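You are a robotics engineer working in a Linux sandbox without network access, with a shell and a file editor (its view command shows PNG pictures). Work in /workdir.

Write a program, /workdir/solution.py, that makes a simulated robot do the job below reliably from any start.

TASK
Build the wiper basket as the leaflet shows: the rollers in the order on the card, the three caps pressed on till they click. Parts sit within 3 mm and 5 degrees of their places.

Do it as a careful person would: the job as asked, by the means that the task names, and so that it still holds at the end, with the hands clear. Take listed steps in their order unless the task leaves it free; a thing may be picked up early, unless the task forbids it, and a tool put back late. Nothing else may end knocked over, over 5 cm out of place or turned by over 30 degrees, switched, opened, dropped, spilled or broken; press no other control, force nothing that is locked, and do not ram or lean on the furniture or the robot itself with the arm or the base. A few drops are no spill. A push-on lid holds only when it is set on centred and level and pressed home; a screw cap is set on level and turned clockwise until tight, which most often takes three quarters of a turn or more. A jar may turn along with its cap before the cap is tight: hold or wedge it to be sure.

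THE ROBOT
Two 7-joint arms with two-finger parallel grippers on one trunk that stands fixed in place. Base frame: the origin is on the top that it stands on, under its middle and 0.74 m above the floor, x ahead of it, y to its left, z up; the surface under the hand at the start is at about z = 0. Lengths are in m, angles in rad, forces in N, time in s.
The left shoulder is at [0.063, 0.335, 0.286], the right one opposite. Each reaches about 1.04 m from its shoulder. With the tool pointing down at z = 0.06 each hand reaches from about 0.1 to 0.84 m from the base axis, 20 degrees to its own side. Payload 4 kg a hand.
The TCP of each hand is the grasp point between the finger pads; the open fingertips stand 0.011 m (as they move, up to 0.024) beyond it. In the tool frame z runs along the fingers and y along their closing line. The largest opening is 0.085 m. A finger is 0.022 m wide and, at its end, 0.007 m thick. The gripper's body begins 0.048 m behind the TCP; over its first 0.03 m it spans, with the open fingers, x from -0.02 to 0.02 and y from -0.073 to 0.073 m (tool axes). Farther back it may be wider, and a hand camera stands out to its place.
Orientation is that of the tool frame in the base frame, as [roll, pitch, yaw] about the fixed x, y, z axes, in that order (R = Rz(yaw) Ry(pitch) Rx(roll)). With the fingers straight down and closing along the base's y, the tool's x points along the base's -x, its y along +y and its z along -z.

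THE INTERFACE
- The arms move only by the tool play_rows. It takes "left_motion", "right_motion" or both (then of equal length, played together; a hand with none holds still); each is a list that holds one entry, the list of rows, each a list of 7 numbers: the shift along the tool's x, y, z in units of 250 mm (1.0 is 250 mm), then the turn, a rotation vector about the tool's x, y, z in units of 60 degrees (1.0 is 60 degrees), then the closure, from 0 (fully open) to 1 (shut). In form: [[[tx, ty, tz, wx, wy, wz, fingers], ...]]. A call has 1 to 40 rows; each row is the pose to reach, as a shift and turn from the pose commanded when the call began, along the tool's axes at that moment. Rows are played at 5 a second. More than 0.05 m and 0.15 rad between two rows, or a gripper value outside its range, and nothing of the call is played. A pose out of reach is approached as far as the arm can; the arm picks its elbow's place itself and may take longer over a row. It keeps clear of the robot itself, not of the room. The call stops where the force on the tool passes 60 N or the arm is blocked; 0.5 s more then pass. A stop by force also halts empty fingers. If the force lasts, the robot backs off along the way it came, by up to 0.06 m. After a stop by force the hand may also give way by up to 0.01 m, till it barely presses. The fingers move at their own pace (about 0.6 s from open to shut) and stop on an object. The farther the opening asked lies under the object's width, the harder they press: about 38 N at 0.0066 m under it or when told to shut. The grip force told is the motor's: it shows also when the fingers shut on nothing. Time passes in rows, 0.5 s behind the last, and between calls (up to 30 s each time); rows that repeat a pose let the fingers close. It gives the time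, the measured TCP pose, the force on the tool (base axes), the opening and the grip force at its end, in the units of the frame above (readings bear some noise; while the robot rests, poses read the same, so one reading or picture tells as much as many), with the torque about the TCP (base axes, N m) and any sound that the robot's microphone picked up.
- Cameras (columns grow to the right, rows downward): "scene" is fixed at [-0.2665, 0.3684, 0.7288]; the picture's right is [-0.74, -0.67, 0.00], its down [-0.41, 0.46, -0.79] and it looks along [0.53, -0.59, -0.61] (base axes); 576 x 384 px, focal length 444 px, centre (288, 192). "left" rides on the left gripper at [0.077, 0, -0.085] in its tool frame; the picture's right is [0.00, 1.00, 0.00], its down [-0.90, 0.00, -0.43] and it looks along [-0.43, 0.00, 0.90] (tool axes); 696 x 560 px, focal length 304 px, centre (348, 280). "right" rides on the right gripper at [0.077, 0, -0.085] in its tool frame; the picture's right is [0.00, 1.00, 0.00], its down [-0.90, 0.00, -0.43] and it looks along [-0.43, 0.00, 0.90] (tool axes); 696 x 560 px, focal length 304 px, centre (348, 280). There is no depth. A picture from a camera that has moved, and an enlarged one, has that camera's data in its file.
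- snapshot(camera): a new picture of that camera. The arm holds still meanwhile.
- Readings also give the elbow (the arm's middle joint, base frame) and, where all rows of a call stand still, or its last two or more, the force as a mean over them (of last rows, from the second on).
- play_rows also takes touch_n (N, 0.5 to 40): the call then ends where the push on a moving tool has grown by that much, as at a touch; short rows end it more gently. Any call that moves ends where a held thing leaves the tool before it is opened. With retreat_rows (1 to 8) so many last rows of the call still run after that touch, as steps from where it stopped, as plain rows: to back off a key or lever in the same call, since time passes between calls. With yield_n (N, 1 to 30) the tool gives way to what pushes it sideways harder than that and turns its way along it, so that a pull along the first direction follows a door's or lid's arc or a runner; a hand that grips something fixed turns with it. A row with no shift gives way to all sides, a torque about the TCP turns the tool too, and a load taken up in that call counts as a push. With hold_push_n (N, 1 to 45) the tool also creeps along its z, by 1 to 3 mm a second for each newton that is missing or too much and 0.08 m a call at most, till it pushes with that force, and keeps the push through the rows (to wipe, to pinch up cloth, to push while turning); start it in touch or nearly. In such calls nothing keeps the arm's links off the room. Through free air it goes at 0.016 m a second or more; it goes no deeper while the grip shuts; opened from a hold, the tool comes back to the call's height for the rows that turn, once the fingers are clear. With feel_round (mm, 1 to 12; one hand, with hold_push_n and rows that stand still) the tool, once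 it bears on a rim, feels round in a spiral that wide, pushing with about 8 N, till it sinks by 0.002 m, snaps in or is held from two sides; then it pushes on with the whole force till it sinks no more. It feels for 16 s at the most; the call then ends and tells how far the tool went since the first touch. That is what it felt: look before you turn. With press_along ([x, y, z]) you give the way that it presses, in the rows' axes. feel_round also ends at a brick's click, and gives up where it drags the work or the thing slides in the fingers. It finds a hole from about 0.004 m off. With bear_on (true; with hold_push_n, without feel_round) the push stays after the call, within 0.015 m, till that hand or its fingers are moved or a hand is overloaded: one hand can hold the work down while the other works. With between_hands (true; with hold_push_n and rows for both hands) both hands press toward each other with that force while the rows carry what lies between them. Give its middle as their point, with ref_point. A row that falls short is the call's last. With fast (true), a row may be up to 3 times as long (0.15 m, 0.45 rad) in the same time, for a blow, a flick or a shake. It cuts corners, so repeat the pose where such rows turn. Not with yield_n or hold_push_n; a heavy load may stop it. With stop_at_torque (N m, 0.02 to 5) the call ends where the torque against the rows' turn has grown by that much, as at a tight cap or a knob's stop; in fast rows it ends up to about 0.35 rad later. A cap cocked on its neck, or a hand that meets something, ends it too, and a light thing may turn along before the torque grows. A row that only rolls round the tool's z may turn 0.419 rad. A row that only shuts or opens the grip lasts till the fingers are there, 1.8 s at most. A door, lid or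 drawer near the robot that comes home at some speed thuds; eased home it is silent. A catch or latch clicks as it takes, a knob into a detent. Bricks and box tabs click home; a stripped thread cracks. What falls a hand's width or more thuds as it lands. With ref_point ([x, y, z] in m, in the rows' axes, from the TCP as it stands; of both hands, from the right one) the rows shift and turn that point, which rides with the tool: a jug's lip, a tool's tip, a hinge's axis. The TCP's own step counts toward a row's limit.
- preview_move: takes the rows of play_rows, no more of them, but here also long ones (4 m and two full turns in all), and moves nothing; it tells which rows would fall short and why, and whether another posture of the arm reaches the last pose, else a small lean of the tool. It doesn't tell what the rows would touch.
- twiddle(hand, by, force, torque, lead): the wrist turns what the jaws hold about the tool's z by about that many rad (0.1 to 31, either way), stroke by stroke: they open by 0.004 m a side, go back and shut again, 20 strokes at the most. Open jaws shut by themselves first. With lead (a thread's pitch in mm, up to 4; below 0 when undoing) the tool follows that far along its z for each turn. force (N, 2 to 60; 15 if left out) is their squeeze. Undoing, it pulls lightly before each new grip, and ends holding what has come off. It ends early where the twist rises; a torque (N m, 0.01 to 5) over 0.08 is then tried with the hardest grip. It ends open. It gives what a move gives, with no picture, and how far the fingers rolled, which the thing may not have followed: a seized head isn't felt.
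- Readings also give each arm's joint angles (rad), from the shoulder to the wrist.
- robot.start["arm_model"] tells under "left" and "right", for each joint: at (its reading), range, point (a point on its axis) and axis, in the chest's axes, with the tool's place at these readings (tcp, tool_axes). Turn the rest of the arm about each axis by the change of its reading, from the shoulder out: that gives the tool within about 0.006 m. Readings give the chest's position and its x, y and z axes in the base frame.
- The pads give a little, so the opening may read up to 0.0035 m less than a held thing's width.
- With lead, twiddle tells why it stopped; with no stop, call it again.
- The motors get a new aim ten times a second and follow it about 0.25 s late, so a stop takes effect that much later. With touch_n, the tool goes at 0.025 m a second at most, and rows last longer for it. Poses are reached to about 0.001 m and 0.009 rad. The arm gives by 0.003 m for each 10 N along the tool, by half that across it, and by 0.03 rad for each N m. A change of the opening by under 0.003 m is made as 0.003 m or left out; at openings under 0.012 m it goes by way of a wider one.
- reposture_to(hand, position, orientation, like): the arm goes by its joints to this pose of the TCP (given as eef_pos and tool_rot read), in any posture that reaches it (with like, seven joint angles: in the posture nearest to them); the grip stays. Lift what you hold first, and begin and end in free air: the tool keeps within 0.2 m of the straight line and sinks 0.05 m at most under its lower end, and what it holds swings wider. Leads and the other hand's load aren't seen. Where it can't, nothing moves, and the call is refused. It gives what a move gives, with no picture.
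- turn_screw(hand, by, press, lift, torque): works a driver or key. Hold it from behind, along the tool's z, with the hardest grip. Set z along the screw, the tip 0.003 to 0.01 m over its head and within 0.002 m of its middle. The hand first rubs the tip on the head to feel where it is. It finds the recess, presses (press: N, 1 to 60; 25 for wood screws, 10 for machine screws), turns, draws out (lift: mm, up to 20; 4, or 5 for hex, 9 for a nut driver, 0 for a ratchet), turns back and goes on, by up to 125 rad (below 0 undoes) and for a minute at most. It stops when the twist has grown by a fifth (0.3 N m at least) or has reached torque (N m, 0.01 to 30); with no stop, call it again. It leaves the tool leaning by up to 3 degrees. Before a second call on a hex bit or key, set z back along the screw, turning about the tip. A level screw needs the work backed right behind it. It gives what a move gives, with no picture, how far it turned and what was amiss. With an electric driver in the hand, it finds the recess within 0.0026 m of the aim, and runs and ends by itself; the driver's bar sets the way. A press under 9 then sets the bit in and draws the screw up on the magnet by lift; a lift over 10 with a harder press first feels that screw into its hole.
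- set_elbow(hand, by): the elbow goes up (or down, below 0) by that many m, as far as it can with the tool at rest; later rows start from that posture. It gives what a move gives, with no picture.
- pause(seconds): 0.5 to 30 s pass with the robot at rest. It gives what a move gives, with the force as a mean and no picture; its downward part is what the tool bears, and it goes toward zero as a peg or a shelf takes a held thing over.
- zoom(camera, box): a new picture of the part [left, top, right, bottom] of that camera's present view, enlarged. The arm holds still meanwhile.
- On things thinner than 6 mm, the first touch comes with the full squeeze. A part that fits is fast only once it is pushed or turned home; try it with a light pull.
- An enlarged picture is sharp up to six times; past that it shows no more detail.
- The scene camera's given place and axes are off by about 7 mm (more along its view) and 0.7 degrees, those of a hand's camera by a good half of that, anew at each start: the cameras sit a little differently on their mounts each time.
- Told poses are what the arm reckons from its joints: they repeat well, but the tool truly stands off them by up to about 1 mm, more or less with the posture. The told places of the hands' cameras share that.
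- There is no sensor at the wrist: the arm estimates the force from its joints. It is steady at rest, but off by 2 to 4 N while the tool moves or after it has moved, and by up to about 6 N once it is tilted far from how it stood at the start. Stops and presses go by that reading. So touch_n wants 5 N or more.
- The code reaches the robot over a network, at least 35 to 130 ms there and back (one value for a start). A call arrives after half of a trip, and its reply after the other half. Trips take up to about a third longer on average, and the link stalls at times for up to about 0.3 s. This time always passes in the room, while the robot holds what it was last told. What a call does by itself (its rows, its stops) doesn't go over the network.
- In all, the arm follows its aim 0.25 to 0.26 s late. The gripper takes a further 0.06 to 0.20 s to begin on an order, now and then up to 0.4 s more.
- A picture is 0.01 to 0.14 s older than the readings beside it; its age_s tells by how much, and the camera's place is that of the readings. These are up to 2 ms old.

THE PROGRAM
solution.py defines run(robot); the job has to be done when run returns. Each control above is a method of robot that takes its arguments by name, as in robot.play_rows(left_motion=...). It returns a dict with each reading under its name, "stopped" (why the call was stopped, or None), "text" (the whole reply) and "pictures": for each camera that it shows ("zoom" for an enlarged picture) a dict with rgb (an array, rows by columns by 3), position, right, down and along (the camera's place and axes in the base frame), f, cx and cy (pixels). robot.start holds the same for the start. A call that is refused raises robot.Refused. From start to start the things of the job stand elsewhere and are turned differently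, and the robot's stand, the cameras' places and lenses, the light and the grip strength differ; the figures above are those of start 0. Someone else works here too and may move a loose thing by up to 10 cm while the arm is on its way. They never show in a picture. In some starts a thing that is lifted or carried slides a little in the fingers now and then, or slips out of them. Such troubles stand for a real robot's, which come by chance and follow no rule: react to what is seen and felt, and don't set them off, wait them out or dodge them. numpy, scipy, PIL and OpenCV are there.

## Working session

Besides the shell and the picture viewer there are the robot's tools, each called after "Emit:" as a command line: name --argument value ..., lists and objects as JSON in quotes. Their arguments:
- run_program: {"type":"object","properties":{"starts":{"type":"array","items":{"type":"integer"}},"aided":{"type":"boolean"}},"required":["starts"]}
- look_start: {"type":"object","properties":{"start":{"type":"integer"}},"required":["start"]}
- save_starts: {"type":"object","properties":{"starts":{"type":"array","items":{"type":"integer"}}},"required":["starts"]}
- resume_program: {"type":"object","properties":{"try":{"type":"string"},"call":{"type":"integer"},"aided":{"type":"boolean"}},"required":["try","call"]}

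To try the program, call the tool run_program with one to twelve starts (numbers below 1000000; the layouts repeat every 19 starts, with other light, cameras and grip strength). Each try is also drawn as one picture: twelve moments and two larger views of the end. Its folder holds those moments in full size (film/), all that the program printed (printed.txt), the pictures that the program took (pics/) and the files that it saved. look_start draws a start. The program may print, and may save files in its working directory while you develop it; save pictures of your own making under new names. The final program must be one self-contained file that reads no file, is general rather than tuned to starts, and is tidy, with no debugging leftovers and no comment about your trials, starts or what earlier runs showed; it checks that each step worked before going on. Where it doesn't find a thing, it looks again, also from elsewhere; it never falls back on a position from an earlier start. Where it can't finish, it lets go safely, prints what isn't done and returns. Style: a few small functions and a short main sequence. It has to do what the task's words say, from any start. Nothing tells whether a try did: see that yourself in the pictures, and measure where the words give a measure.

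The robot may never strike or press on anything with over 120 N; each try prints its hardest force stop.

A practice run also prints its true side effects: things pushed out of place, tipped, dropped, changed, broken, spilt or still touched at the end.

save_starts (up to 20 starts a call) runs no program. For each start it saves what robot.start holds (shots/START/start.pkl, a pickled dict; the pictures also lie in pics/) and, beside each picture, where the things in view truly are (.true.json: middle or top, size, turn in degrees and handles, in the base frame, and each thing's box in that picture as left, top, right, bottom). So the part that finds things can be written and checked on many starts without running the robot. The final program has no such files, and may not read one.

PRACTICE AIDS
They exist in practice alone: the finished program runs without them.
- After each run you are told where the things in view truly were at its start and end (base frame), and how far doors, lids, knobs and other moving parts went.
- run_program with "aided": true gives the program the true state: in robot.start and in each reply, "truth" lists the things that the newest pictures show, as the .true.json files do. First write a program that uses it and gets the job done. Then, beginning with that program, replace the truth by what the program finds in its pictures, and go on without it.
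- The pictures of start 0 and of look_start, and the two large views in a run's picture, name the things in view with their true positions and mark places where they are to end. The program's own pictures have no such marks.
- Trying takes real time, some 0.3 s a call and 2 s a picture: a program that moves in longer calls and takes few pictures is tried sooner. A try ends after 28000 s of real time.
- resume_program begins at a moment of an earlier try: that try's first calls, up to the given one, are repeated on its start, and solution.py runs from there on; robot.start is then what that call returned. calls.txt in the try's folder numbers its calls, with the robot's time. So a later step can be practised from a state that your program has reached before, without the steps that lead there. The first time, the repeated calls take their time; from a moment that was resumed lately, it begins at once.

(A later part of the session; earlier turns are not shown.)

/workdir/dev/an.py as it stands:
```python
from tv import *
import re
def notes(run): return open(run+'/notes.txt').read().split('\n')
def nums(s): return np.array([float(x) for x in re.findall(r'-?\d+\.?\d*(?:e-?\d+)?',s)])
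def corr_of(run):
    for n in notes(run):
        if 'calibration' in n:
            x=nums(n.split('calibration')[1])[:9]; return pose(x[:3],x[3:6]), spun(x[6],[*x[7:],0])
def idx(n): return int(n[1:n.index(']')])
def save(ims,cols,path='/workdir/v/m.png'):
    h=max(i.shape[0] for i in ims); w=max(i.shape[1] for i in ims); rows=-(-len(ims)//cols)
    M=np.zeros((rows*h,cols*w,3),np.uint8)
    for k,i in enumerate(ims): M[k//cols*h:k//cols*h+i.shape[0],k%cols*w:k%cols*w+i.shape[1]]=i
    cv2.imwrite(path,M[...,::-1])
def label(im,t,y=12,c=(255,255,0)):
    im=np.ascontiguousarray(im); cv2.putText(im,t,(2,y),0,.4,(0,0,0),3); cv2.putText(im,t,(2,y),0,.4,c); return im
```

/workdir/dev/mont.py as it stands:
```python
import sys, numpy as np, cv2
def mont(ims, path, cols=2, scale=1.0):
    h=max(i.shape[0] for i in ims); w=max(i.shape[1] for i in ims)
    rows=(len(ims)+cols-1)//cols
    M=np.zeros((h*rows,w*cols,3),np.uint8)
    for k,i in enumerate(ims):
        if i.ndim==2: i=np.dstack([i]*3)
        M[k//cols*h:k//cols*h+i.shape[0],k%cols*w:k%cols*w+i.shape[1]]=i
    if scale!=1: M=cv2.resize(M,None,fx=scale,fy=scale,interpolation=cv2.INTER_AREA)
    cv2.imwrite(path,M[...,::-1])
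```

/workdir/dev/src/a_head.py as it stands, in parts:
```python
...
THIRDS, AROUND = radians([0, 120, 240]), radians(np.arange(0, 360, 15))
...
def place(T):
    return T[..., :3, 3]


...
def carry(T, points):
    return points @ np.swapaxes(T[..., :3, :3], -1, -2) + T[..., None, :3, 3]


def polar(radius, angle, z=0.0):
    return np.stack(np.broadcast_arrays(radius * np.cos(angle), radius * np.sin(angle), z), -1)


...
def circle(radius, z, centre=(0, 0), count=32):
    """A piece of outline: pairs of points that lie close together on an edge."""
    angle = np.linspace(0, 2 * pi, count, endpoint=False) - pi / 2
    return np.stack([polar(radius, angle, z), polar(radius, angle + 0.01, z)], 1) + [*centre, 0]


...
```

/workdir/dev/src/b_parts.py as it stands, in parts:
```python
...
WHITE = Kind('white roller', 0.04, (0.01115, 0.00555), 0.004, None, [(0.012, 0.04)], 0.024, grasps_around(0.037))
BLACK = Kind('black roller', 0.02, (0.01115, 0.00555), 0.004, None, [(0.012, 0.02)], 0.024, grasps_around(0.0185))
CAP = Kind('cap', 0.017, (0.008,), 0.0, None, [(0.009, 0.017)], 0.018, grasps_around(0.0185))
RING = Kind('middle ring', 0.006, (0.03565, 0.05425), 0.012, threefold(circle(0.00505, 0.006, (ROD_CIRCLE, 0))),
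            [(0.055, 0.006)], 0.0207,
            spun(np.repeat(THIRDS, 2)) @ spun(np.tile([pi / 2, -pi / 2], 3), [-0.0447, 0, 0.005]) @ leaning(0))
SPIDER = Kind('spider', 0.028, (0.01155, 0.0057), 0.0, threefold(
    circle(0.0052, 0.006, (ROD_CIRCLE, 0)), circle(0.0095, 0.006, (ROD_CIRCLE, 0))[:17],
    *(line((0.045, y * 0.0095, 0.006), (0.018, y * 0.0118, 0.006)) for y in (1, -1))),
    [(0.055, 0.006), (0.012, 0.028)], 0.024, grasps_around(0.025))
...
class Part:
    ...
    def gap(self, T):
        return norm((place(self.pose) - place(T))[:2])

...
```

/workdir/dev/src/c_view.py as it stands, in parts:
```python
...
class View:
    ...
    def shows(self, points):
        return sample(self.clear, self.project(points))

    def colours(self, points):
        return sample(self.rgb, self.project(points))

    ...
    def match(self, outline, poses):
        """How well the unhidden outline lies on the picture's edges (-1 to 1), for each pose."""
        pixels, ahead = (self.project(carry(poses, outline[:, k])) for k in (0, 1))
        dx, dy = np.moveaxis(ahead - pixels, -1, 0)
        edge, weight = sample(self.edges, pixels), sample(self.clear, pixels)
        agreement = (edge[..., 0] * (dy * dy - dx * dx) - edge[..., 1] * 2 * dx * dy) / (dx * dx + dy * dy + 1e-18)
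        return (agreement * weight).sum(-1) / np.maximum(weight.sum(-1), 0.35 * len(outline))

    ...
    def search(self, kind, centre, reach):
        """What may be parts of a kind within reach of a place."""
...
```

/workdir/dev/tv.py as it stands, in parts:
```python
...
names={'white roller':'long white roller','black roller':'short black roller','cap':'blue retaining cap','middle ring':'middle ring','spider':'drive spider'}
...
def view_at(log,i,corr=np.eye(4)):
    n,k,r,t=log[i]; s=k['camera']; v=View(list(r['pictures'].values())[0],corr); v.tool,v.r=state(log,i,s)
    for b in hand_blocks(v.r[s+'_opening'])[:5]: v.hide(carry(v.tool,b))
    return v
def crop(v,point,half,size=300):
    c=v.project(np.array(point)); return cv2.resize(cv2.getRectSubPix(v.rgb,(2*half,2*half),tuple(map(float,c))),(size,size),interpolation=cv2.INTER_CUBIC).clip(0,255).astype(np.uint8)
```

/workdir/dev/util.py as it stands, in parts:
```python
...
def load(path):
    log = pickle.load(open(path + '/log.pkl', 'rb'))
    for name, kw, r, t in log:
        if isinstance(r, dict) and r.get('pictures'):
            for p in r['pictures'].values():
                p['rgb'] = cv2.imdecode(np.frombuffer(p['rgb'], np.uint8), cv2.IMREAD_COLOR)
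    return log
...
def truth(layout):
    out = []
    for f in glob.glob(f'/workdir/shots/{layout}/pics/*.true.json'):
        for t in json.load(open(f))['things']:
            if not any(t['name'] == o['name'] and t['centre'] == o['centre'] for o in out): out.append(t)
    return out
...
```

View /workdir/v/m.png

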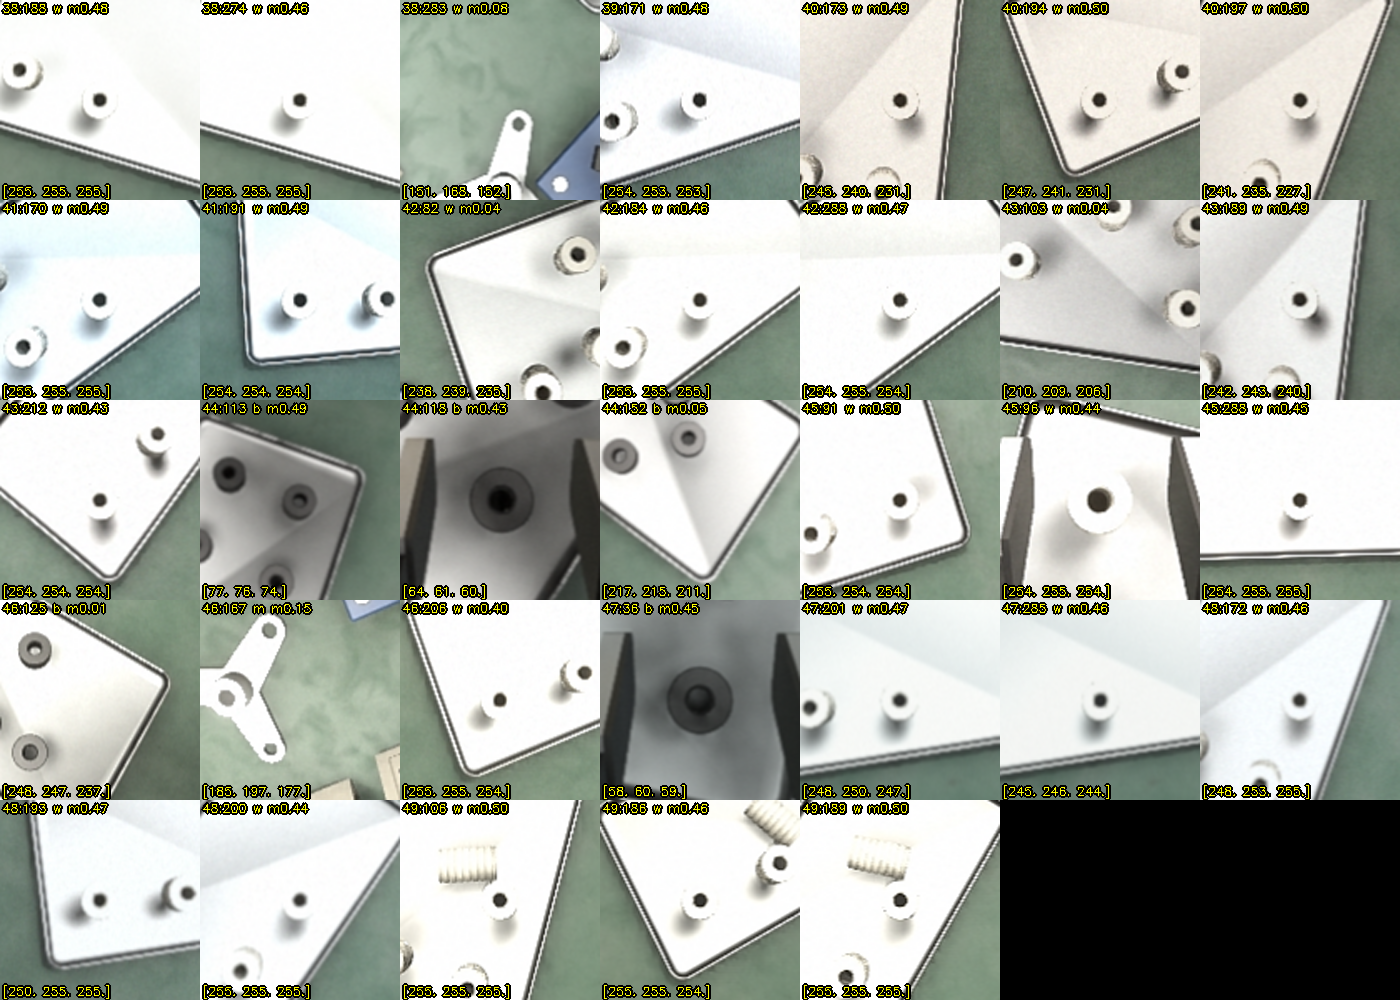

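```bash
cd /workdir/dev; for p in 42:78 43:99 44:148 46:120; do s=${p%:*}; grep -B4 -A6 "^\[${p#*:}\] TROUBLE" ../runs/008_start$s/notes.txt | grep -v drift | cut -c1-110; echo; done; cat > a2.py <<'EOF'
from an import *
ims=[]
for s,i in ((42,78),(43,99),(44,148),(46,120)):
    run=f'../runs/008_start{s}'; log=load(run); corr,base=corr_of(run)
    snaps=[k for k,e in enumerate(log) if e[0]=='snapshot']
    pre=[k for k in snaps if k<i][-2:]; post=[k for k in snaps if k>i][:1]
    for k in pre+post: ims.append(label(cv2.resize(view_at(log,k).rgb.astype(np.uint8),None,fx=.6,fy=.6,interpolation=cv2.INTER_AREA),f'{s}:{k}'))
save(ims,3)
EOF
python a2.py
```

```text
[72] confirm white roller False [0.1875 0.0347 0.004 ] 0.0 0.7102
[74] confirm white roller True [0.1884 0.0345 0.004 ] 0.0 0.5773
[77] gripped 0.0 [-0.9  0.4 -0.7]
[78] TROUBLE the fingers missed the white roller
[79] plan 8.3806 11 [ 0.7563  0.4564 -0.0001  1.6732 -0.5836  1.4504  2.3277]
[82] confirm white roller False [0.192  0.0362 0.004 ] 0.0 0.0399
[82] TROUBLE the white roller is not where it was
[82] plan 5.0365 10 [ 0.6324  0.4749 -0.0001  1.6416 -0.6405  1.3936  2.223 ]

[93] confirm white roller False [0.3255 0.4935 0.004 ] 0.0 0.7236
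[95] confirm white roller True [0.3258 0.493  0.004 ] 0.0 0.6418
[98] gripped 0.0 [ 0.  -0.5  0.9]
[99] TROUBLE the fingers missed the white roller
[100] plan 6.9042 12 [-0.1693  0.5585  0.2645  1.5079  0.1411  1.7318 -2.724 ]
[103] confirm white roller False [0.3247 0.497  0.004 ] 0.0 0.0391
[103] TROUBLE the white roller is not where it was
[103] plan 7.4899 9 [ 0.1038  0.3262  0.0278  1.8821  0.4246  1.5052 -2.5856]

[142] confirm black roller False [0.1894 0.0625 0.004 ] 0.0 0.6027
[144] confirm black roller True [0.1899 0.0614 0.004 ] 0.0 0.5929
[147] gripped 0.0 [-1.8 -3.4 -1.4]
[148] TROUBLE the fingers missed the black roller
[149] plan 7.8468 5 [ 1.5413  0.5021  0.2038  1.6003  0.2183  1.6726 -2.6877]
[152] confirm black roller False [0.1948 0.0612 0.004 ] 0.0 0.0533
[152] TROUBLE the black roller is not where it was
[152] plan 20.9867 6 [ 1.4055  0.4097  0.2515  1.7599  0.1724  1.6284 -2.7593]

[114] confirm black roller False [0.2354 0.2804 0.004 ] 0.0 0.6722
[116] confirm black roller True [0.2361 0.2792 0.004 ] 0.0 0.6624
[119] gripped 0.0 [-0.4 -1.1  1.5]
[120] TROUBLE the fingers missed the black roller
[121] plan 17.0613 14 [-0.2366  0.395  -0.1968  1.787  -0.2342  1.596   2.719 ]
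[125] confirm black roller False [0.2393 0.2809 0.004 ] 0.0 0.0113
[125] TROUBLE the black roller is not where it was
[125] plan 16.6299 16 [-0.3126  0.2628 -0.0144  1.9778 -0.4523  1.4631  2.5732]
```

View /workdir/v/m.png

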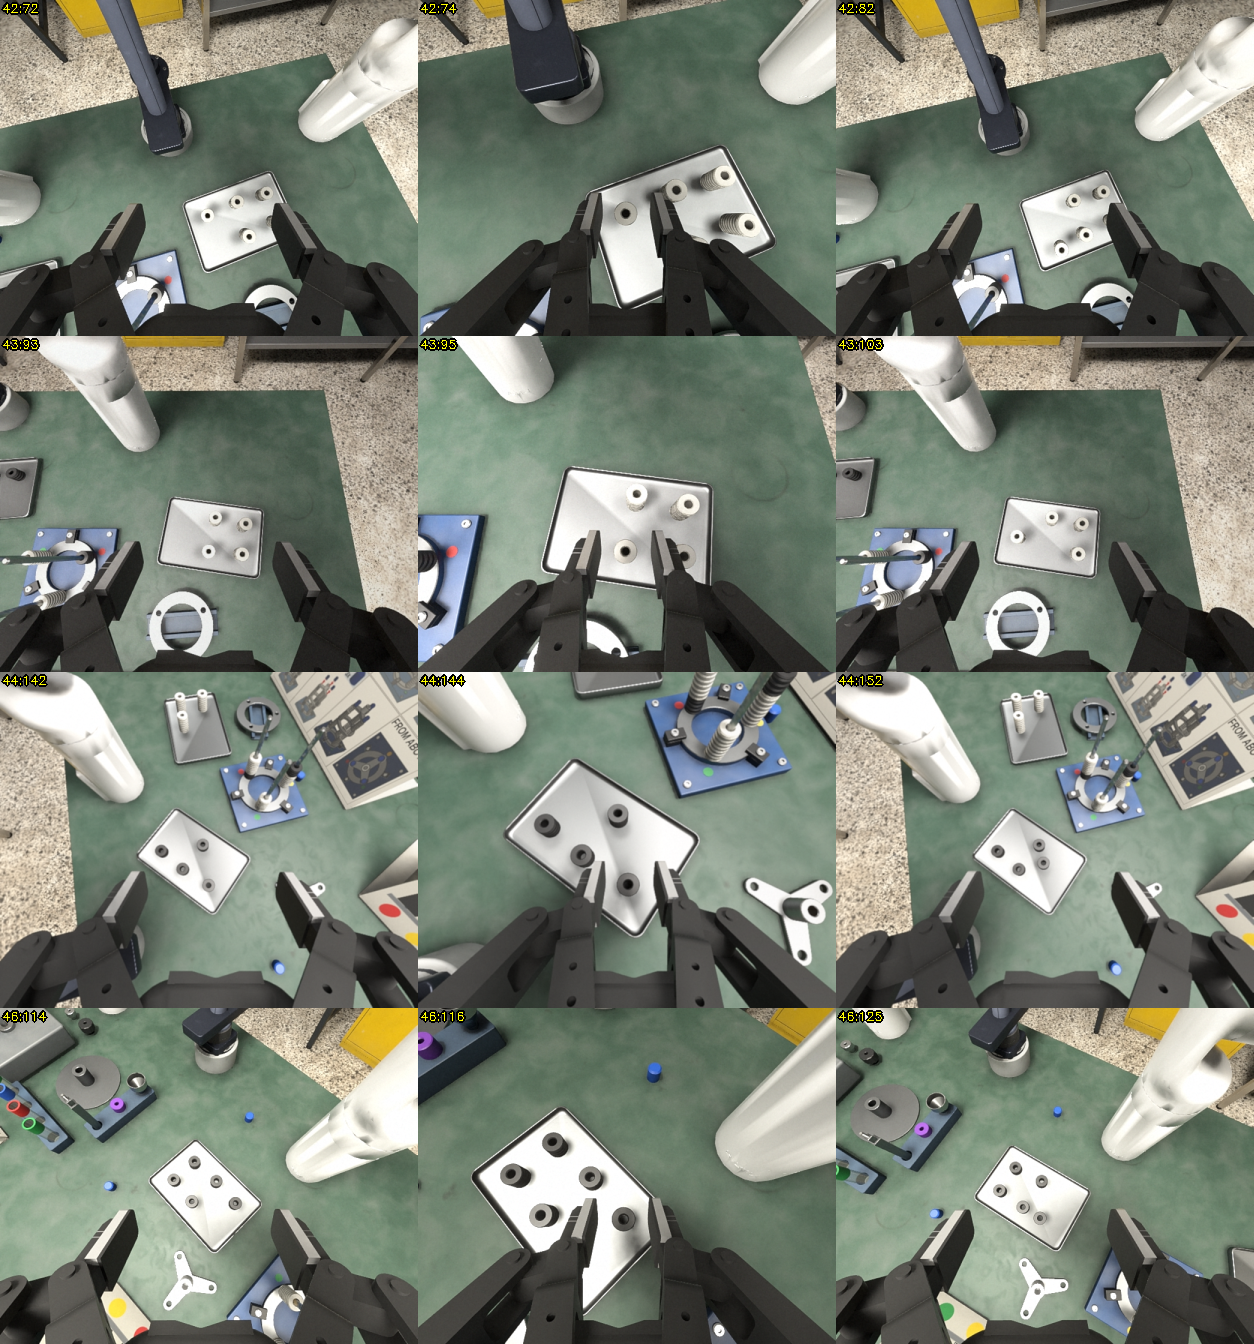

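```bash
cd /workdir/runs; ls 008_start39 008_start39/pics | head -30; cat 008_start39/printed.txt | cut -c1-300 | head -20; sed -n 322,345p 008_start39/calls.txt | cut -c1-220
```

```text
008_start39:
calls.txt
film
film.png
log.pkl
notes.txt
pics
printed.txt
solution.py

008_start39/pics:
000_left.json
000_left.png
000_right.json
000_right.png
000_scene.json
000_scene.png
009_right.json
009_right.png
011_right.json
011_right.png
014_right.json
014_right.png
018_right.json
018_right.png
022_right.json
022_right.png
025_right.json
025_right.png
029_right.json
EXC Trouble('the right arm fell short')
troubles 2 real 1698 in calls 1639 pics 76
322 530.9 s play_rows
323 532.6 s play_rows
324 533.6 s play_rows
325 535.7 s play_rows
326 537.9 s play_rows
327 538.0 s preview_move
328 539.1 s play_rows
329 539.2 s snapshot
330 540.7 s play_rows
331 542.1 s play_rows
332 545.0 s play_rows
333 546.2 s play_rows
334 547.1 s play_rows
335 548.3 s play_rows
336 548.4 s snapshot
337 550.7 s play_rows
338 550.8 s preview_move
339 551.7 s play_rows
340 553.1 s play_rows
341 553.8 s play_rows
342 555.0 s play_rows
343 558.5 s play_rows
344 558.6 s preview_move
345 558.6 s snapshot
```

```bash
cd /workdir/dev; cat > a3.py <<'EOF'
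from an import *
log=load('../runs/008_start39')
for i in list(range(327,334))+list(range(364,len(log))):
    n,k,r,t=log[i]
    if n=='play_rows':
        print(i,{a:b for a,b in k.items() if 'motion' not in a},len(list(k.values())[0][0]),np.round(r['right_eef_pos'],4),r['right_wrist_force'],r['right_opening'],r['text'][:0],(r['stopped'] or '')[:60])
print(log[-1][2]['text'][:900]); print(log[-1][1])
print(log[190][2]['text'][:400]); print([n for n in notes('../runs/008_start39') if n[:4] in('[186','[187','[188','[189','[190','[191','[192')])
EOF
python a3.py
```

```text
328 {} 2 [ 0.314 -0.047  0.204] [-0.1, -3.1, 1.9] 0.0176  
330 {} 1 [ 0.292 -0.033  0.196] [0.9, -2.7, -0.2] 0.0176  
331 {'touch_n': 12} 1 [ 0.293 -0.034  0.189] [2.0, -3.5, 1.7] 0.0176  stopped in row 1 (right hand): the force on the tool changed
332 {'hold_push_n': 10, 'feel_round': 3, 'press_along': [-0.641153172912237, -0.0004548100026354751, 0.7674127976600553]} 1 [ 0.293 -0.034  0.182] [0.5, -3.5, 2.3] 0.0176  stopped in row 1 (right hand): it sank and bears again, or i
333 {'touch_n': 15} 1 [ 0.294 -0.034  0.181] [0.8, -4.7, -2.0] 0.0176  stopped in row 1 (right hand): the force on the tool changed
365 {} 2 [ 0.354 -0.07   0.203] [0.1, -1.0, 0.5] 0.0  
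366 {'touch_n': 6} 1 [ 0.354 -0.07   0.195] [-0.2, -0.9, 2.3] 0.0  stopped in row 1 (right hand): the force on the tool changed
367 {'hold_push_n': 25} 1 [ 0.354 -0.07   0.195] [-1.5, -3.7, 13.8] 0.0  
368 {'hold_push_n': 45} 1 [ 0.355 -0.07   0.194] [-4.2, -6.3, 24.9] 0.0  
369 {} 3 [ 0.354 -0.07   0.249] [0.0, -1.2, -0.1] 0.0  
t: 588.9
left_eef_pos: [0.1371, 0.6684, 0.4184]
left_tool_rot: [-3.115, 0.03, -1.15]
left_wrist_force: [-0.7, 0.0, 1.5]
left_moment: [-0.12, -0.09, 0.07]
left_opening: 0.0851
left_gripper_force: 0.0
left_joint angles: [-1.309, 0.051, 0.049, 1.452, -0.007, 1.602, 2.506]
left_elbow: [0.0599, 0.352, 0.7059]
right_eef_pos: [0.3542, -0.0699, 0.2487]
right_tool_rot: [3.138, 0.0, 2.622]
right_wrist_force: [0.0, -1.2, -0.1]
right_moment: [0.2, -0.05, -0.02]
right_opening: 0.0
right_gripper_force: 33.8
right_joint angles: [0.538, 0.271, -0.232, 1.747, 0.066, 1.127, 1.831]
right_elbow: [0.158, -0.2778, 0.692]
right joints allow a turn about the tool's z of: [6.109, -2.269]
chest position: [-0.0001, -0.0, 0.2857]
chest axes: [[1.0, 0.0, 0.0], [0.0, 1.0, 0.0], [0.0, 0.0, 1.0]]
stops so far: 1
{'right_motion': [[[-0.00011383902866435314, 0.00043516087067546616, -0.13017422287339442, -3.708489868201556e-24, -5.176745860025663e-20, -9.927095456222281e-18, 1.0], [-0.00022767805732870627, 0.0008703217413509878, -0.26034844574678895, -3.708489868201556e-24, -1.0353399007804623e-19, -9.927268507141367e-18, 1.0], [-0.00022767805732848423, 0.0008703217413509323, -0.26034844574678895, -3.708489868201556e-24, -5.176745860025663e-20, -9.927095456222281e-18, 1.0]]]}
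t: 337.1
left_eef_pos: [0.1371, 0.6684, 0.4184]
left_tool_rot: [-3.115, 0.028, -1.15]
left_wrist_force: [-0.4, -1.0, 1.2]
left_moment: [0.03, -0.06, 0.05]
left_opening: 0.0851
left_gripper_force: 0.1
left_joint angles: [-1.312, 0.051, 0.045, 1.452, -0.005, 1.602, 2.506]
left_elbow: [0.0599, 0.352, 0.7059]
right_eef_pos: [0.1789, 0.216, 0.2647]
right_tool_rot: [3.135, -0.696, 0.19]
right_wrist_forc
['[186]   EVENT play_rows 330.8  stopped in row 3 (right hand): the force on the tool changed by as much as was asked; the commanded ', '[186] lowered [0.7 0.4 1.5] 0 True', '[189] seated 0.5508 [0.4 0.9 0. ]', '[189] plan 5.9676 1 [ 1.7318  0.5954 -0.0004  1.425   0.7684  1.1691 -1.8015]', '[190]   EVENT play_rows 337.1  stopped in row 10 (left hand): the arm was blocked (arm near the other arm); the commanded pose is n', '[190] TROUBLE stopped in row 10 (left hand): the arm was blocked (arm near the other arm); the commanded pose is n', '[190] plan 5.7441 1 [ 1.7318  0.5954 -0.0004  1.425   0.7684  1.1691 -1.8015]', '[191] drift [-0.07  0.   -0.1  -0.    0.05  0.05 -0.04]', '[192] plan 6.4769 11 [ 1.018   0.7883  0.0006  1.0576 -0.6642  1.5404  1.9677]']
```

```bash
cd /workdir/dev; cat > a4.py <<'EOF'
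from an import *
ims=[]
run='../runs/008_start38'; log=load(run); corr,base=corr_of(run)
ims.append(label(crop(view_at(log,326,corr),[.26,-.635,.044],130,450),'38:326'))
run='../runs/008_start49'; log=load(run); corr,base=corr_of(run)
snaps=[k for k,e in enumerate(log) if e[0]=='snapshot' and k>97]
P=np.array([.229,.673,.015]); c=[]
for k in snaps:
    v=view_at(log,k,corr)
    if v.shows(P[None]*np.ones((2,1))).min()>.5: c.append((norm(place(v.camera)-P),k))
c.sort(); print(c[:12])
for d,k in c[:12:3]+c[20:21]: ims.append(label(crop(view_at(log,k,corr),P,int(16/d),450),f'49:{k} d{d:.2f}'))
save(ims,3)
for i in range(94,100): print(i,log[i][0],log[i][2].get('t'),log[i][2].get('left_eef_pos'),log[i][2].get('left_opening'),log[i][2].get('stopped'), len(list(log[i][1].values())[0][0]))
EOF
python a4.py; cd ../runs; grep -h " aim " 008_start*/notes.txt | awk '{print}' | python3 -c "
import sys,re,numpy as np
R=[[float(x) for x in re.findall(r'-?\d+\.?\d*',l.split('aim')[1])] for l in sys.stdin]; R=np.array(R); np.set_printoptions(suppress=True,precision=2,linewidth=150)
print(len(R)); print(np.percentile(R,[0,2,50,98,100],axis=0))
print(R[np.argsort(-np.linalg.norm(R[:,1:4],axis=1))[:6]]); print(R[np.argsort(R[:,0])[:6]])"
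```

```text
[(np.float64(0.2212988736717835), 204), (np.float64(0.22784210862307255), 170), (np.float64(0.35937481789505504), 189), (np.float64(0.3597354022480968), 106), (np.float64(0.35992567111318075), 202), (np.float64(0.36006015436878325), 195), (np.float64(0.360544457237149), 100), (np.float64(0.3619864414531461), 168), (np.float64(0.36582192103854677), 109), (np.float64(0.366497169585458), 192), (np.float64(0.36700442443022835), 186), (np.float64(0.4022701497265658), 160)]
94 play_rows 185.7 [0.2649, 0.692, 0.0806] 0.0344 None 1
95 play_rows 187.6 [0.2649, 0.6919, 0.0495] 0.0344 None 1
96 play_rows 188.6 [0.2649, 0.6918, 0.0508] 0.0236 None 1
97 play_rows 190.2 [0.2646, 0.6916, 0.2157] 0.0 stopped in row 5 (left hand): the held thing left the tool; the commanded pose is now the measured one 6
98 play_rows 191.4 [0.2646, 0.6917, 0.2606] 0.0 None 3
99 play_rows 192.9 [0.2646, 0.6917, 0.2603] 0.0851 None 1
143
[[ 0.49 -1.8  -3.5  -3.4  -1.5  -1.   -3.3   0.27 -0.8  -1.95  0.02]
 [ 0.5  -1.42 -1.55 -1.52 -0.82 -0.8  -0.35  0.33 -0.62 -1.34  0.02]
 [ 0.66 -0.1  -0.2   0.5   0.    0.1   0.    0.45  0.24 -0.11  0.02]
 [ 0.83  1.2   1.7   2.42  1.43  1.46  0.71  0.55  1.42  0.88  0.02]
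 [ 0.86  1.3   2.    3.8   2.4   2.6   2.3   0.57  1.53  1.15  0.02]]
[[ 0.57  1.   -0.5   3.8   0.6   0.5   0.    0.47 -0.13  0.46  0.02]
 [ 0.6  -1.1  -1.5  -3.4  -0.7   1.8  -3.3   0.37 -0.8   0.07  0.02]
 [ 0.62  0.2  -3.5   0.2   0.3  -0.2   2.    0.35  1.5  -0.15  0.02]
 [ 0.68  0.3   0.9  -3.1  -0.2   2.2   2.3   0.35  0.1  -0.48  0.02]
 [ 0.68 -0.4   0.1   3.    0.    0.5  -0.    0.38  1.01  0.19  0.02]
 [ 0.73  0.9  -2.    1.9   0.6   0.3  -0.    0.52  0.03  0.03  0.02]]
[[ 0.49  0.1   0.4   0.4   0.1  -0.    0.    0.42 -0.28 -0.55  0.02]
 [ 0.5   0.2   0.5  -0.4   0.2  -0.2  -0.    0.42  0.55  0.22  0.02]
 [ 0.5  -1.7  -0.2   0.5  -0.    0.2  -0.    0.49 -0.09  0.65  0.02]
 [ 0.5  -0.4   0.2   0.3  -0.5   0.7   0.    0.47  0.24  0.24  0.02]
 [ 0.5   0.2  -1.2   0.5   0.4  -0.7   0.    0.52  0.64 -0.9   0.02]
 [ 0.51 -1.5   0.3   1.6   0.8  -0.8  -0.    0.53  0.28  0.26  0.02]]
```

View /workdir/v/m.png

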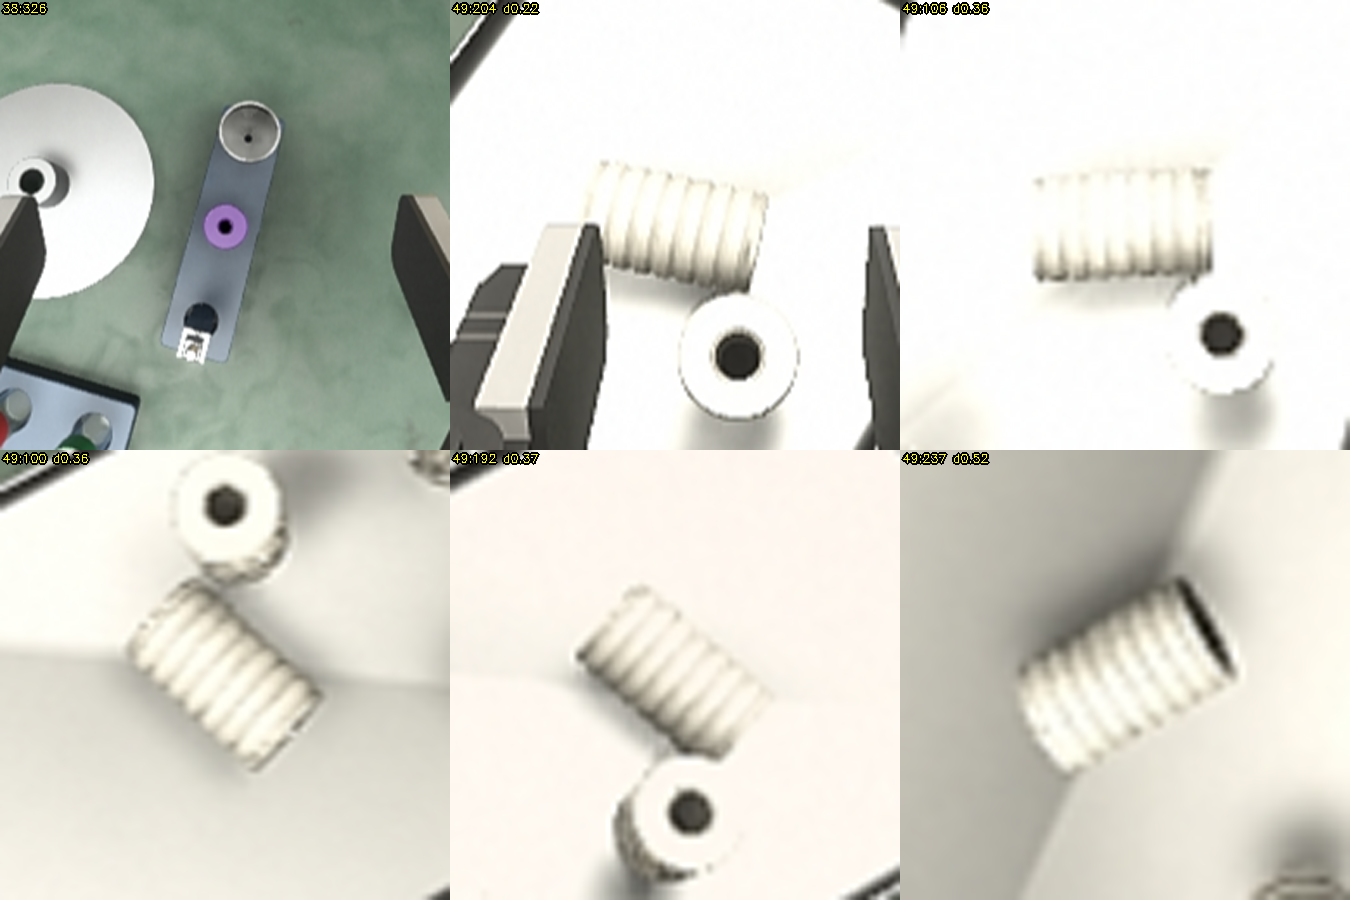

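```bash
cd /workdir/dev; python - <<'EOF'
from util import *
for t in truth(0): print({k:v for k,v in t.items() if k not in('box',)})
EOF
cat > ds.py <<'EOF'
from an import *
import sys
def build(run):
    s=int(run.split('start')[1]); T=truth(s%19); log=load(run); N=notes(run); corr,base=corr_of(run)
    cal=next(idx(n) for n in N if 'calibration' in n); out=[]
    parts=[(k,np.array(t['centre'][:2])) for t in T for k in (WHITE,BLACK,CAP,RING,SPIDER) if t['name'].startswith(names[k.name])]
    gone={}; last=None
    for n in N:
        if 'confirm' in n: last=nums(n.split('[',2)[2])[:2]
        if 'gripped' in n:
            j=int(np.argmin([norm(p-last) for k,p in parts])); 
            if norm(parts[j][1]-last)<0.01: gone[j]=idx(n)
    use=[(idx(n),'hover' if 'confirm' in n else 'survey',n) for n in N if n and ('loose' in n or ('confirm' in n and 'False' in n))]
    for i,mode,n in use:
        v=view_at(log,i,corr)
        for kind in (WHITE,BLACK,CAP):
            for p in v.search(kind,place(v.camera),0.3 if mode=='survey' else 0.15):
                if p.match<0.3 or not 0.085<p.gap(base)<0.6: continue
                d,j=min((norm(q-place(p.pose)[:2]),j) for j,(k,q) in enumerate(parts))
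                lab='true' if d<0.005 and parts[j][0] is kind and gone.get(j,1e9)>i else 'other:'+parts[j][0].name[0] if d<0.03 and gone.get(j,1e9)>i else 'false'
                cols=[v.colours(carry(p.pose,polar(r,AROUND,kind.height))) for r in (0.002,0.0035,0.0065,0.008,0.0095,0.017)]
                ms=[float(v.match(circle(r,kind.height),p.pose)) for r in kind.rims]
                ray=place(p.pose)-place(v.camera)
                out.append(dict(s=s,i=i,mode=mode,kind=kind.name,lab=lab,match=p.match,ms=ms,cols=np.array(cols),pos=place(p.pose),off=np.degrees(np.arccos(-ray[2]/norm(ray))),im=crop(v,place(p.pose)+[0,0,kind.height],20,80)))
    return out
if __name__=='__main__':
    from multiprocessing import Pool
    cv2.setNumThreads(1)
    D=sum(Pool(2).map(build,sorted(glob.glob('../runs/008_start*'))),[])
    pickle.dump(D,open('ds.pkl','wb')); print(len(D))
EOF
time python ds.py
```

```text
{'name': 'short black roller', 'centre': [0.177, -0.286, 0.014], 'size': [0.024, 0.023, 0.02], 'yaw': -90.0, 'tilt': 0, 'foot_top_z': [0.004, 0.024]}
{'name': 'long white roller', 'centre': [0.236, 0.189, 0.024], 'size': [0.024, 0.023, 0.04], 'yaw': -121.0, 'tilt': 0, 'foot_top_z': [0.004, 0.044]}
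{'name': 'long white roller', 'centre': [0.203, 0.143, 0.024], 'size': [0.024, 0.023, 0.04], 'yaw': -121.0, 'tilt': 0, 'foot_top_z': [0.004, 0.044]}
{'name': 'short black roller', 'centre': [0.173, -0.342, 0.014], 'size': [0.024, 0.023, 0.02], 'yaw': -90.0, 'tilt': 0, 'foot_top_z': [0.004, 0.024]}
{'name': 'long white roller', 'centre': [0.177, 0.091, 0.024], 'size': [0.024, 0.023, 0.04], 'yaw': -121.0, 'tilt': 0, 'foot_top_z': [0.004, 0.044]}
{'name': 'short black roller', 'centre': [0.177, -0.401, 0.014], 'size': [0.024, 0.023, 0.02], 'yaw': -90.0, 'tilt': 0, 'foot_top_z': [0.004, 0.024]}
{'name': 'long white roller', 'centre': [0.281, 0.16, 0.024], 'size': [0.024, 0.023, 0.04], 'yaw': -121.0, 'tilt': 0, 'foot_top_z': [0.004, 0.044]}
{'name': 'short black roller', 'centre': [0.231, -0.287, 0.014], 'size': [0.024, 0.023, 0.02], 'yaw': -90.0, 'tilt': 0, 'foot_top_z': [0.004, 0.024]}
{'name': 'short black roller', 'centre': [0.235, -0.346, 0.014], 'size': [0.024, 0.023, 0.02], 'yaw': -90.0, 'tilt': 0, 'foot_top_z': [0.004, 0.024]}
{'name': 'long white roller', 'centre': [0.254, 0.108, 0.024], 'size': [0.024, 0.023, 0.04], 'yaw': -121.0, 'tilt': 0, 'foot_top_z': [0.004, 0.044]}
{'name': 'long white roller', 'centre': [0.223, 0.062, 0.024], 'size': [0.024, 0.023, 0.04], 'yaw': -121.0, 'tilt': 0, 'foot_top_z': [0.004, 0.044]}
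{'name': 'short black roller', 'centre': [0.232, -0.401, 0.014], 'size': [0.024, 0.023, 0.02], 'yaw': -90.0, 'tilt': 0, 'foot_top_z': [0.004, 0.024]}
{'name': 'middle ring', 'centre': [0.41, 0.065, 0.015], 'size': [0.11, 0.11, 0.006], 'yaw': -90.0, 'tilt': 0, 'foot_top_z': [0.012, 0.018]}
{'name': 'drive spider', 'centre': [0.406, -0.201, 0.014], 'size': [0.098, 0.088, 0.028], 'yaw': 1.0, 'tilt': 0, 'foot_top_z': [0.0, 0.028]}
{'name': 'blue retaining cap', 'centre': [0.186, -0.21, 0.009], 'size': [0.018, 0.018, 0.017], 'yaw': -67.0, 'tilt': 0, 'foot_top_z': [0.0, 0.017]}
{'name': 'blue retaining cap', 'centre': [0.401, -0.501, 0.009], 'size': [0.018, 0.018, 0.017], 'yaw': 0.0, 'tilt': 0, 'foot_top_z': [0.0, 0.017]}
11916
real	1m17.374s
user	2m7.703s
sys	0m3.894s
```

```bash
cd /workdir/dev; cat > ds2.py <<'EOF'
from an import *
D=pickle.load(open('ds.pkl','rb'))
def feats(d):
    c=d['cols']; core=np.median(c[0],0); face=np.median(c[3],0); bes=np.median(c[5],0); r,g,b=face
    return dict(match=d['match'],outer=d['ms'][0],inner=d['ms'][-1],g=g,core=core.mean()/face.mean(),ratio=face.mean()/bes.mean(),tint=max(abs(2*g-r-b)/g,0),rb=(r-b)/g,even=np.percentile(c[3].mean(1),15)/np.percentile(c[3].mean(1),85),coretint=(2*core[1]-core[0]-core[2])/core[1])
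if __name__=='__main__':
  for kind in ('white roller','black roller'):
    for mode in ('survey','hover'):
        F=[feats(d) for d in D if d['kind']==kind and d['mode']==mode and d['lab']=='true' and (mode=='survey' or d['off']<8)]
        print(kind,mode,len(F),list(F[0])); print(np.percentile([list(f.values()) for f in F],[0,3,50,97,100],axis=0).round(2))
EOF
python ds2.py
```

```text
white roller survey 163 ['match', 'outer', 'inner', 'g', 'core', 'ratio', 'tint', 'rb', 'even', 'coretint']
[[  0.45   0.14   0.58 224.25   0.16   1.     0.    -0.07   0.03   0.01]
 [  0.48   0.22   0.7  225.13   0.2    1.     0.    -0.07   0.93   0.02]
 [  0.67   0.62   0.76 254.55   0.35   1.28   0.01   0.     0.99   0.07]
 [  0.77   0.74   0.81 255.     0.52   1.72   0.04   0.09   1.     0.12]
 [  0.79   0.77   0.82 255.     0.59   2.01   0.05   0.12   1.     0.15]]
white roller hover 151 ['match', 'outer', 'inner', 'g', 'core', 'ratio', 'tint', 'rb', 'even', 'coretint']
[[  0.36   0.11   0.65 215.06   0.07   0.9    0.    -0.07   0.92  -0.01]
 [  0.4    0.13   0.69 227.42   0.09   1.     0.    -0.04   0.96   0.02]
 [  0.5    0.29   0.76 254.38   0.19   1.     0.     0.     0.99   0.08]
 [  0.76   0.72   0.82 255.     0.28   1.34   0.04   0.07   1.     0.18]
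 [  0.79   0.75   0.83 255.     0.31   1.44   0.05   0.1    1.     0.25]]
black roller survey 211 ['match', 'outer', 'inner', 'g', 'core', 'ratio', 'tint', 'rb', 'even', 'coretint']
[[  0.45   0.34   0.36  71.01   0.05   0.44   0.    -0.12   0.86  -0.28]
 [  0.51   0.45   0.51  80.38   0.07   0.49   0.    -0.12   0.89  -0.19]
 [  0.69   0.66   0.74 130.23   0.17   0.58   0.02   0.05   0.95   0.02]
 [  0.77   0.75   0.83 184.73   0.69   0.86   0.03   0.09   0.97   0.15]
 [  0.79   0.77   0.84 198.22   0.86   0.91   0.05   0.11   0.98   0.39]]
black roller hover 52 ['match', 'outer', 'inner', 'g', 'core', 'ratio', 'tint', 'rb', 'even', 'coretint']
[[  0.53   0.35   0.41  90.53   0.09   0.47   0.    -0.13   0.84  -0.05]
 [  0.54   0.36   0.6  107.47   0.15   0.56   0.    -0.11   0.84  -0.04]
 [  0.62   0.51   0.75 147.9    0.55   0.76   0.01   0.05   0.9    0.02]
 [  0.7    0.71   0.8  194.84   0.86   0.82   0.04   0.1    0.95   0.08]
 [  0.71   0.75   0.81 202.97   1.03   0.85   0.04   0.1    0.96   0.15]]
```

```bash
cd /workdir/dev; cat > ds3.py <<'EOF'
from ds2 import *
def ok(d):
    f=feats(d); w=d['kind'][0]=='w'
    return f['match']>(0.35 if w else 0.42) and f['inner']>(0.55 if w else 0.35) and f['tint']<0.08 and abs(f['rb'])<0.18 and f['even']>0.8 and ((f['g']>208 and f['core']<0.62) if w else (f['g']<208 and f['ratio']<0.95))
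from collections import Counter
R=[d for d in D if d['kind']!='cap' and (d['mode']=='survey' or d['off']<25)]
print(Counter((d['kind'][0],d['mode'],d['lab'],ok(d)) for d in R))
bad=[d for d in R if ok(d)!=(d['lab']=='true')]
seen=set(); ims=[]
for d in bad:
    key=(d['s'],d['kind'],*np.round(d['pos'][:2]/0.03))
    if key in seen: continue
    seen.add(key); f=feats(d)
    ims.append(label(label(cv2.resize(d['im'],(110,110)),f"{d['s']}{d['kind'][0]}{d['mode'][0]} {d['lab'][:1]}{d['lab'][6:]} {f['match']:.2f}"),f"{f['outer']:.2f} c{f['core']:.2f} r{f['ratio']:.1f}",106))
print(len(ims)); save(ims[:132],12)
EOF
python ds3.py
```

```text
Counter({('b', 'survey', 'false', np.False_): 1286, ('w', 'survey', 'false', np.False_): 959, ('b', 'hover', 'other:w', np.False_): 535, ('b', 'hover', 'false', np.False_): 403, ('w', 'hover', 'true', np.True_): 353, ('w', 'hover', 'false', np.False_): 306, ('w', 'hover', 'other:b', np.False_): 267, ('w', 'survey', 'false', np.True_): 263, ('b', 'hover', 'true', np.True_): 260, ('b', 'survey', 'other:w', np.False_): 234, ('w', 'survey', 'other:b', np.False_): 213, ('b', 'survey', 'true', np.True_): 211, ('w', 'hover', 'other:w', np.False_): 159, ('w', 'survey', 'true', np.True_): 158, ('b', 'survey', 'other:s', np.False_): 155, ('b', 'survey', 'other:c', np.False_): 130, ('w', 'hover', 'false', np.True_): 126, ('w', 'survey', 'other:c', np.False_): 123, ('w', 'survey', 'other:s', np.True_): 110, ('b', 'hover', 'other:s', np.False_): 61, ('w', 'survey', 'other:w', False): 58, ('w', 'survey', 'other:s', np.False_): 51, ('w', 'hover', 'other:s', np.True_): 42, ('w', 'hover', 'other:c', False): 30, ('w', 'hover', 'other:s', np.False_): 26, ('b', 'hover', 'other:c', np.False_): 25, ('w', 'hover', 'true', np.False_): 20, ('w', 'survey', 'true',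 np.False_): 5, ('b', 'hover', 'false', np.True_): 5, ('b', 'hover', 'other:w', np.True_): 5, ('b', 'survey', 'other:w', np.True_): 5, ('w', 'hover', 'other:w', np.True_): 4, ('b', 'survey', 'other:b', np.False_): 4, ('b', 'hover', 'other:b', np.False_): 3, ('b', 'hover', 'true', np.False_): 3, ('b', 'hover', 'other:m', np.False_): 1, ('w', 'hover', 'other:b', np.True_): 1, ('w', 'survey', 'other:m', np.True_): 1})
205/workdir/dev/ds2.py:5: RuntimeWarning: invalid value encountered in scalar divide
  return dict(match=d['match'],outer=d['ms'][0],inner=d['ms'][-1],g=g,core=core.mean()/face.mean(),ratio=face.mean()/bes.mean(),tint=max(abs(2*g-r-b)/g,0),rb=(r-b)/g,even=np.percentile(c[3].mean(1),15)/np.percentile(c[3].mean(1),85),coretint=(2*core[1]-core[0]-core[2])/core[1])
```

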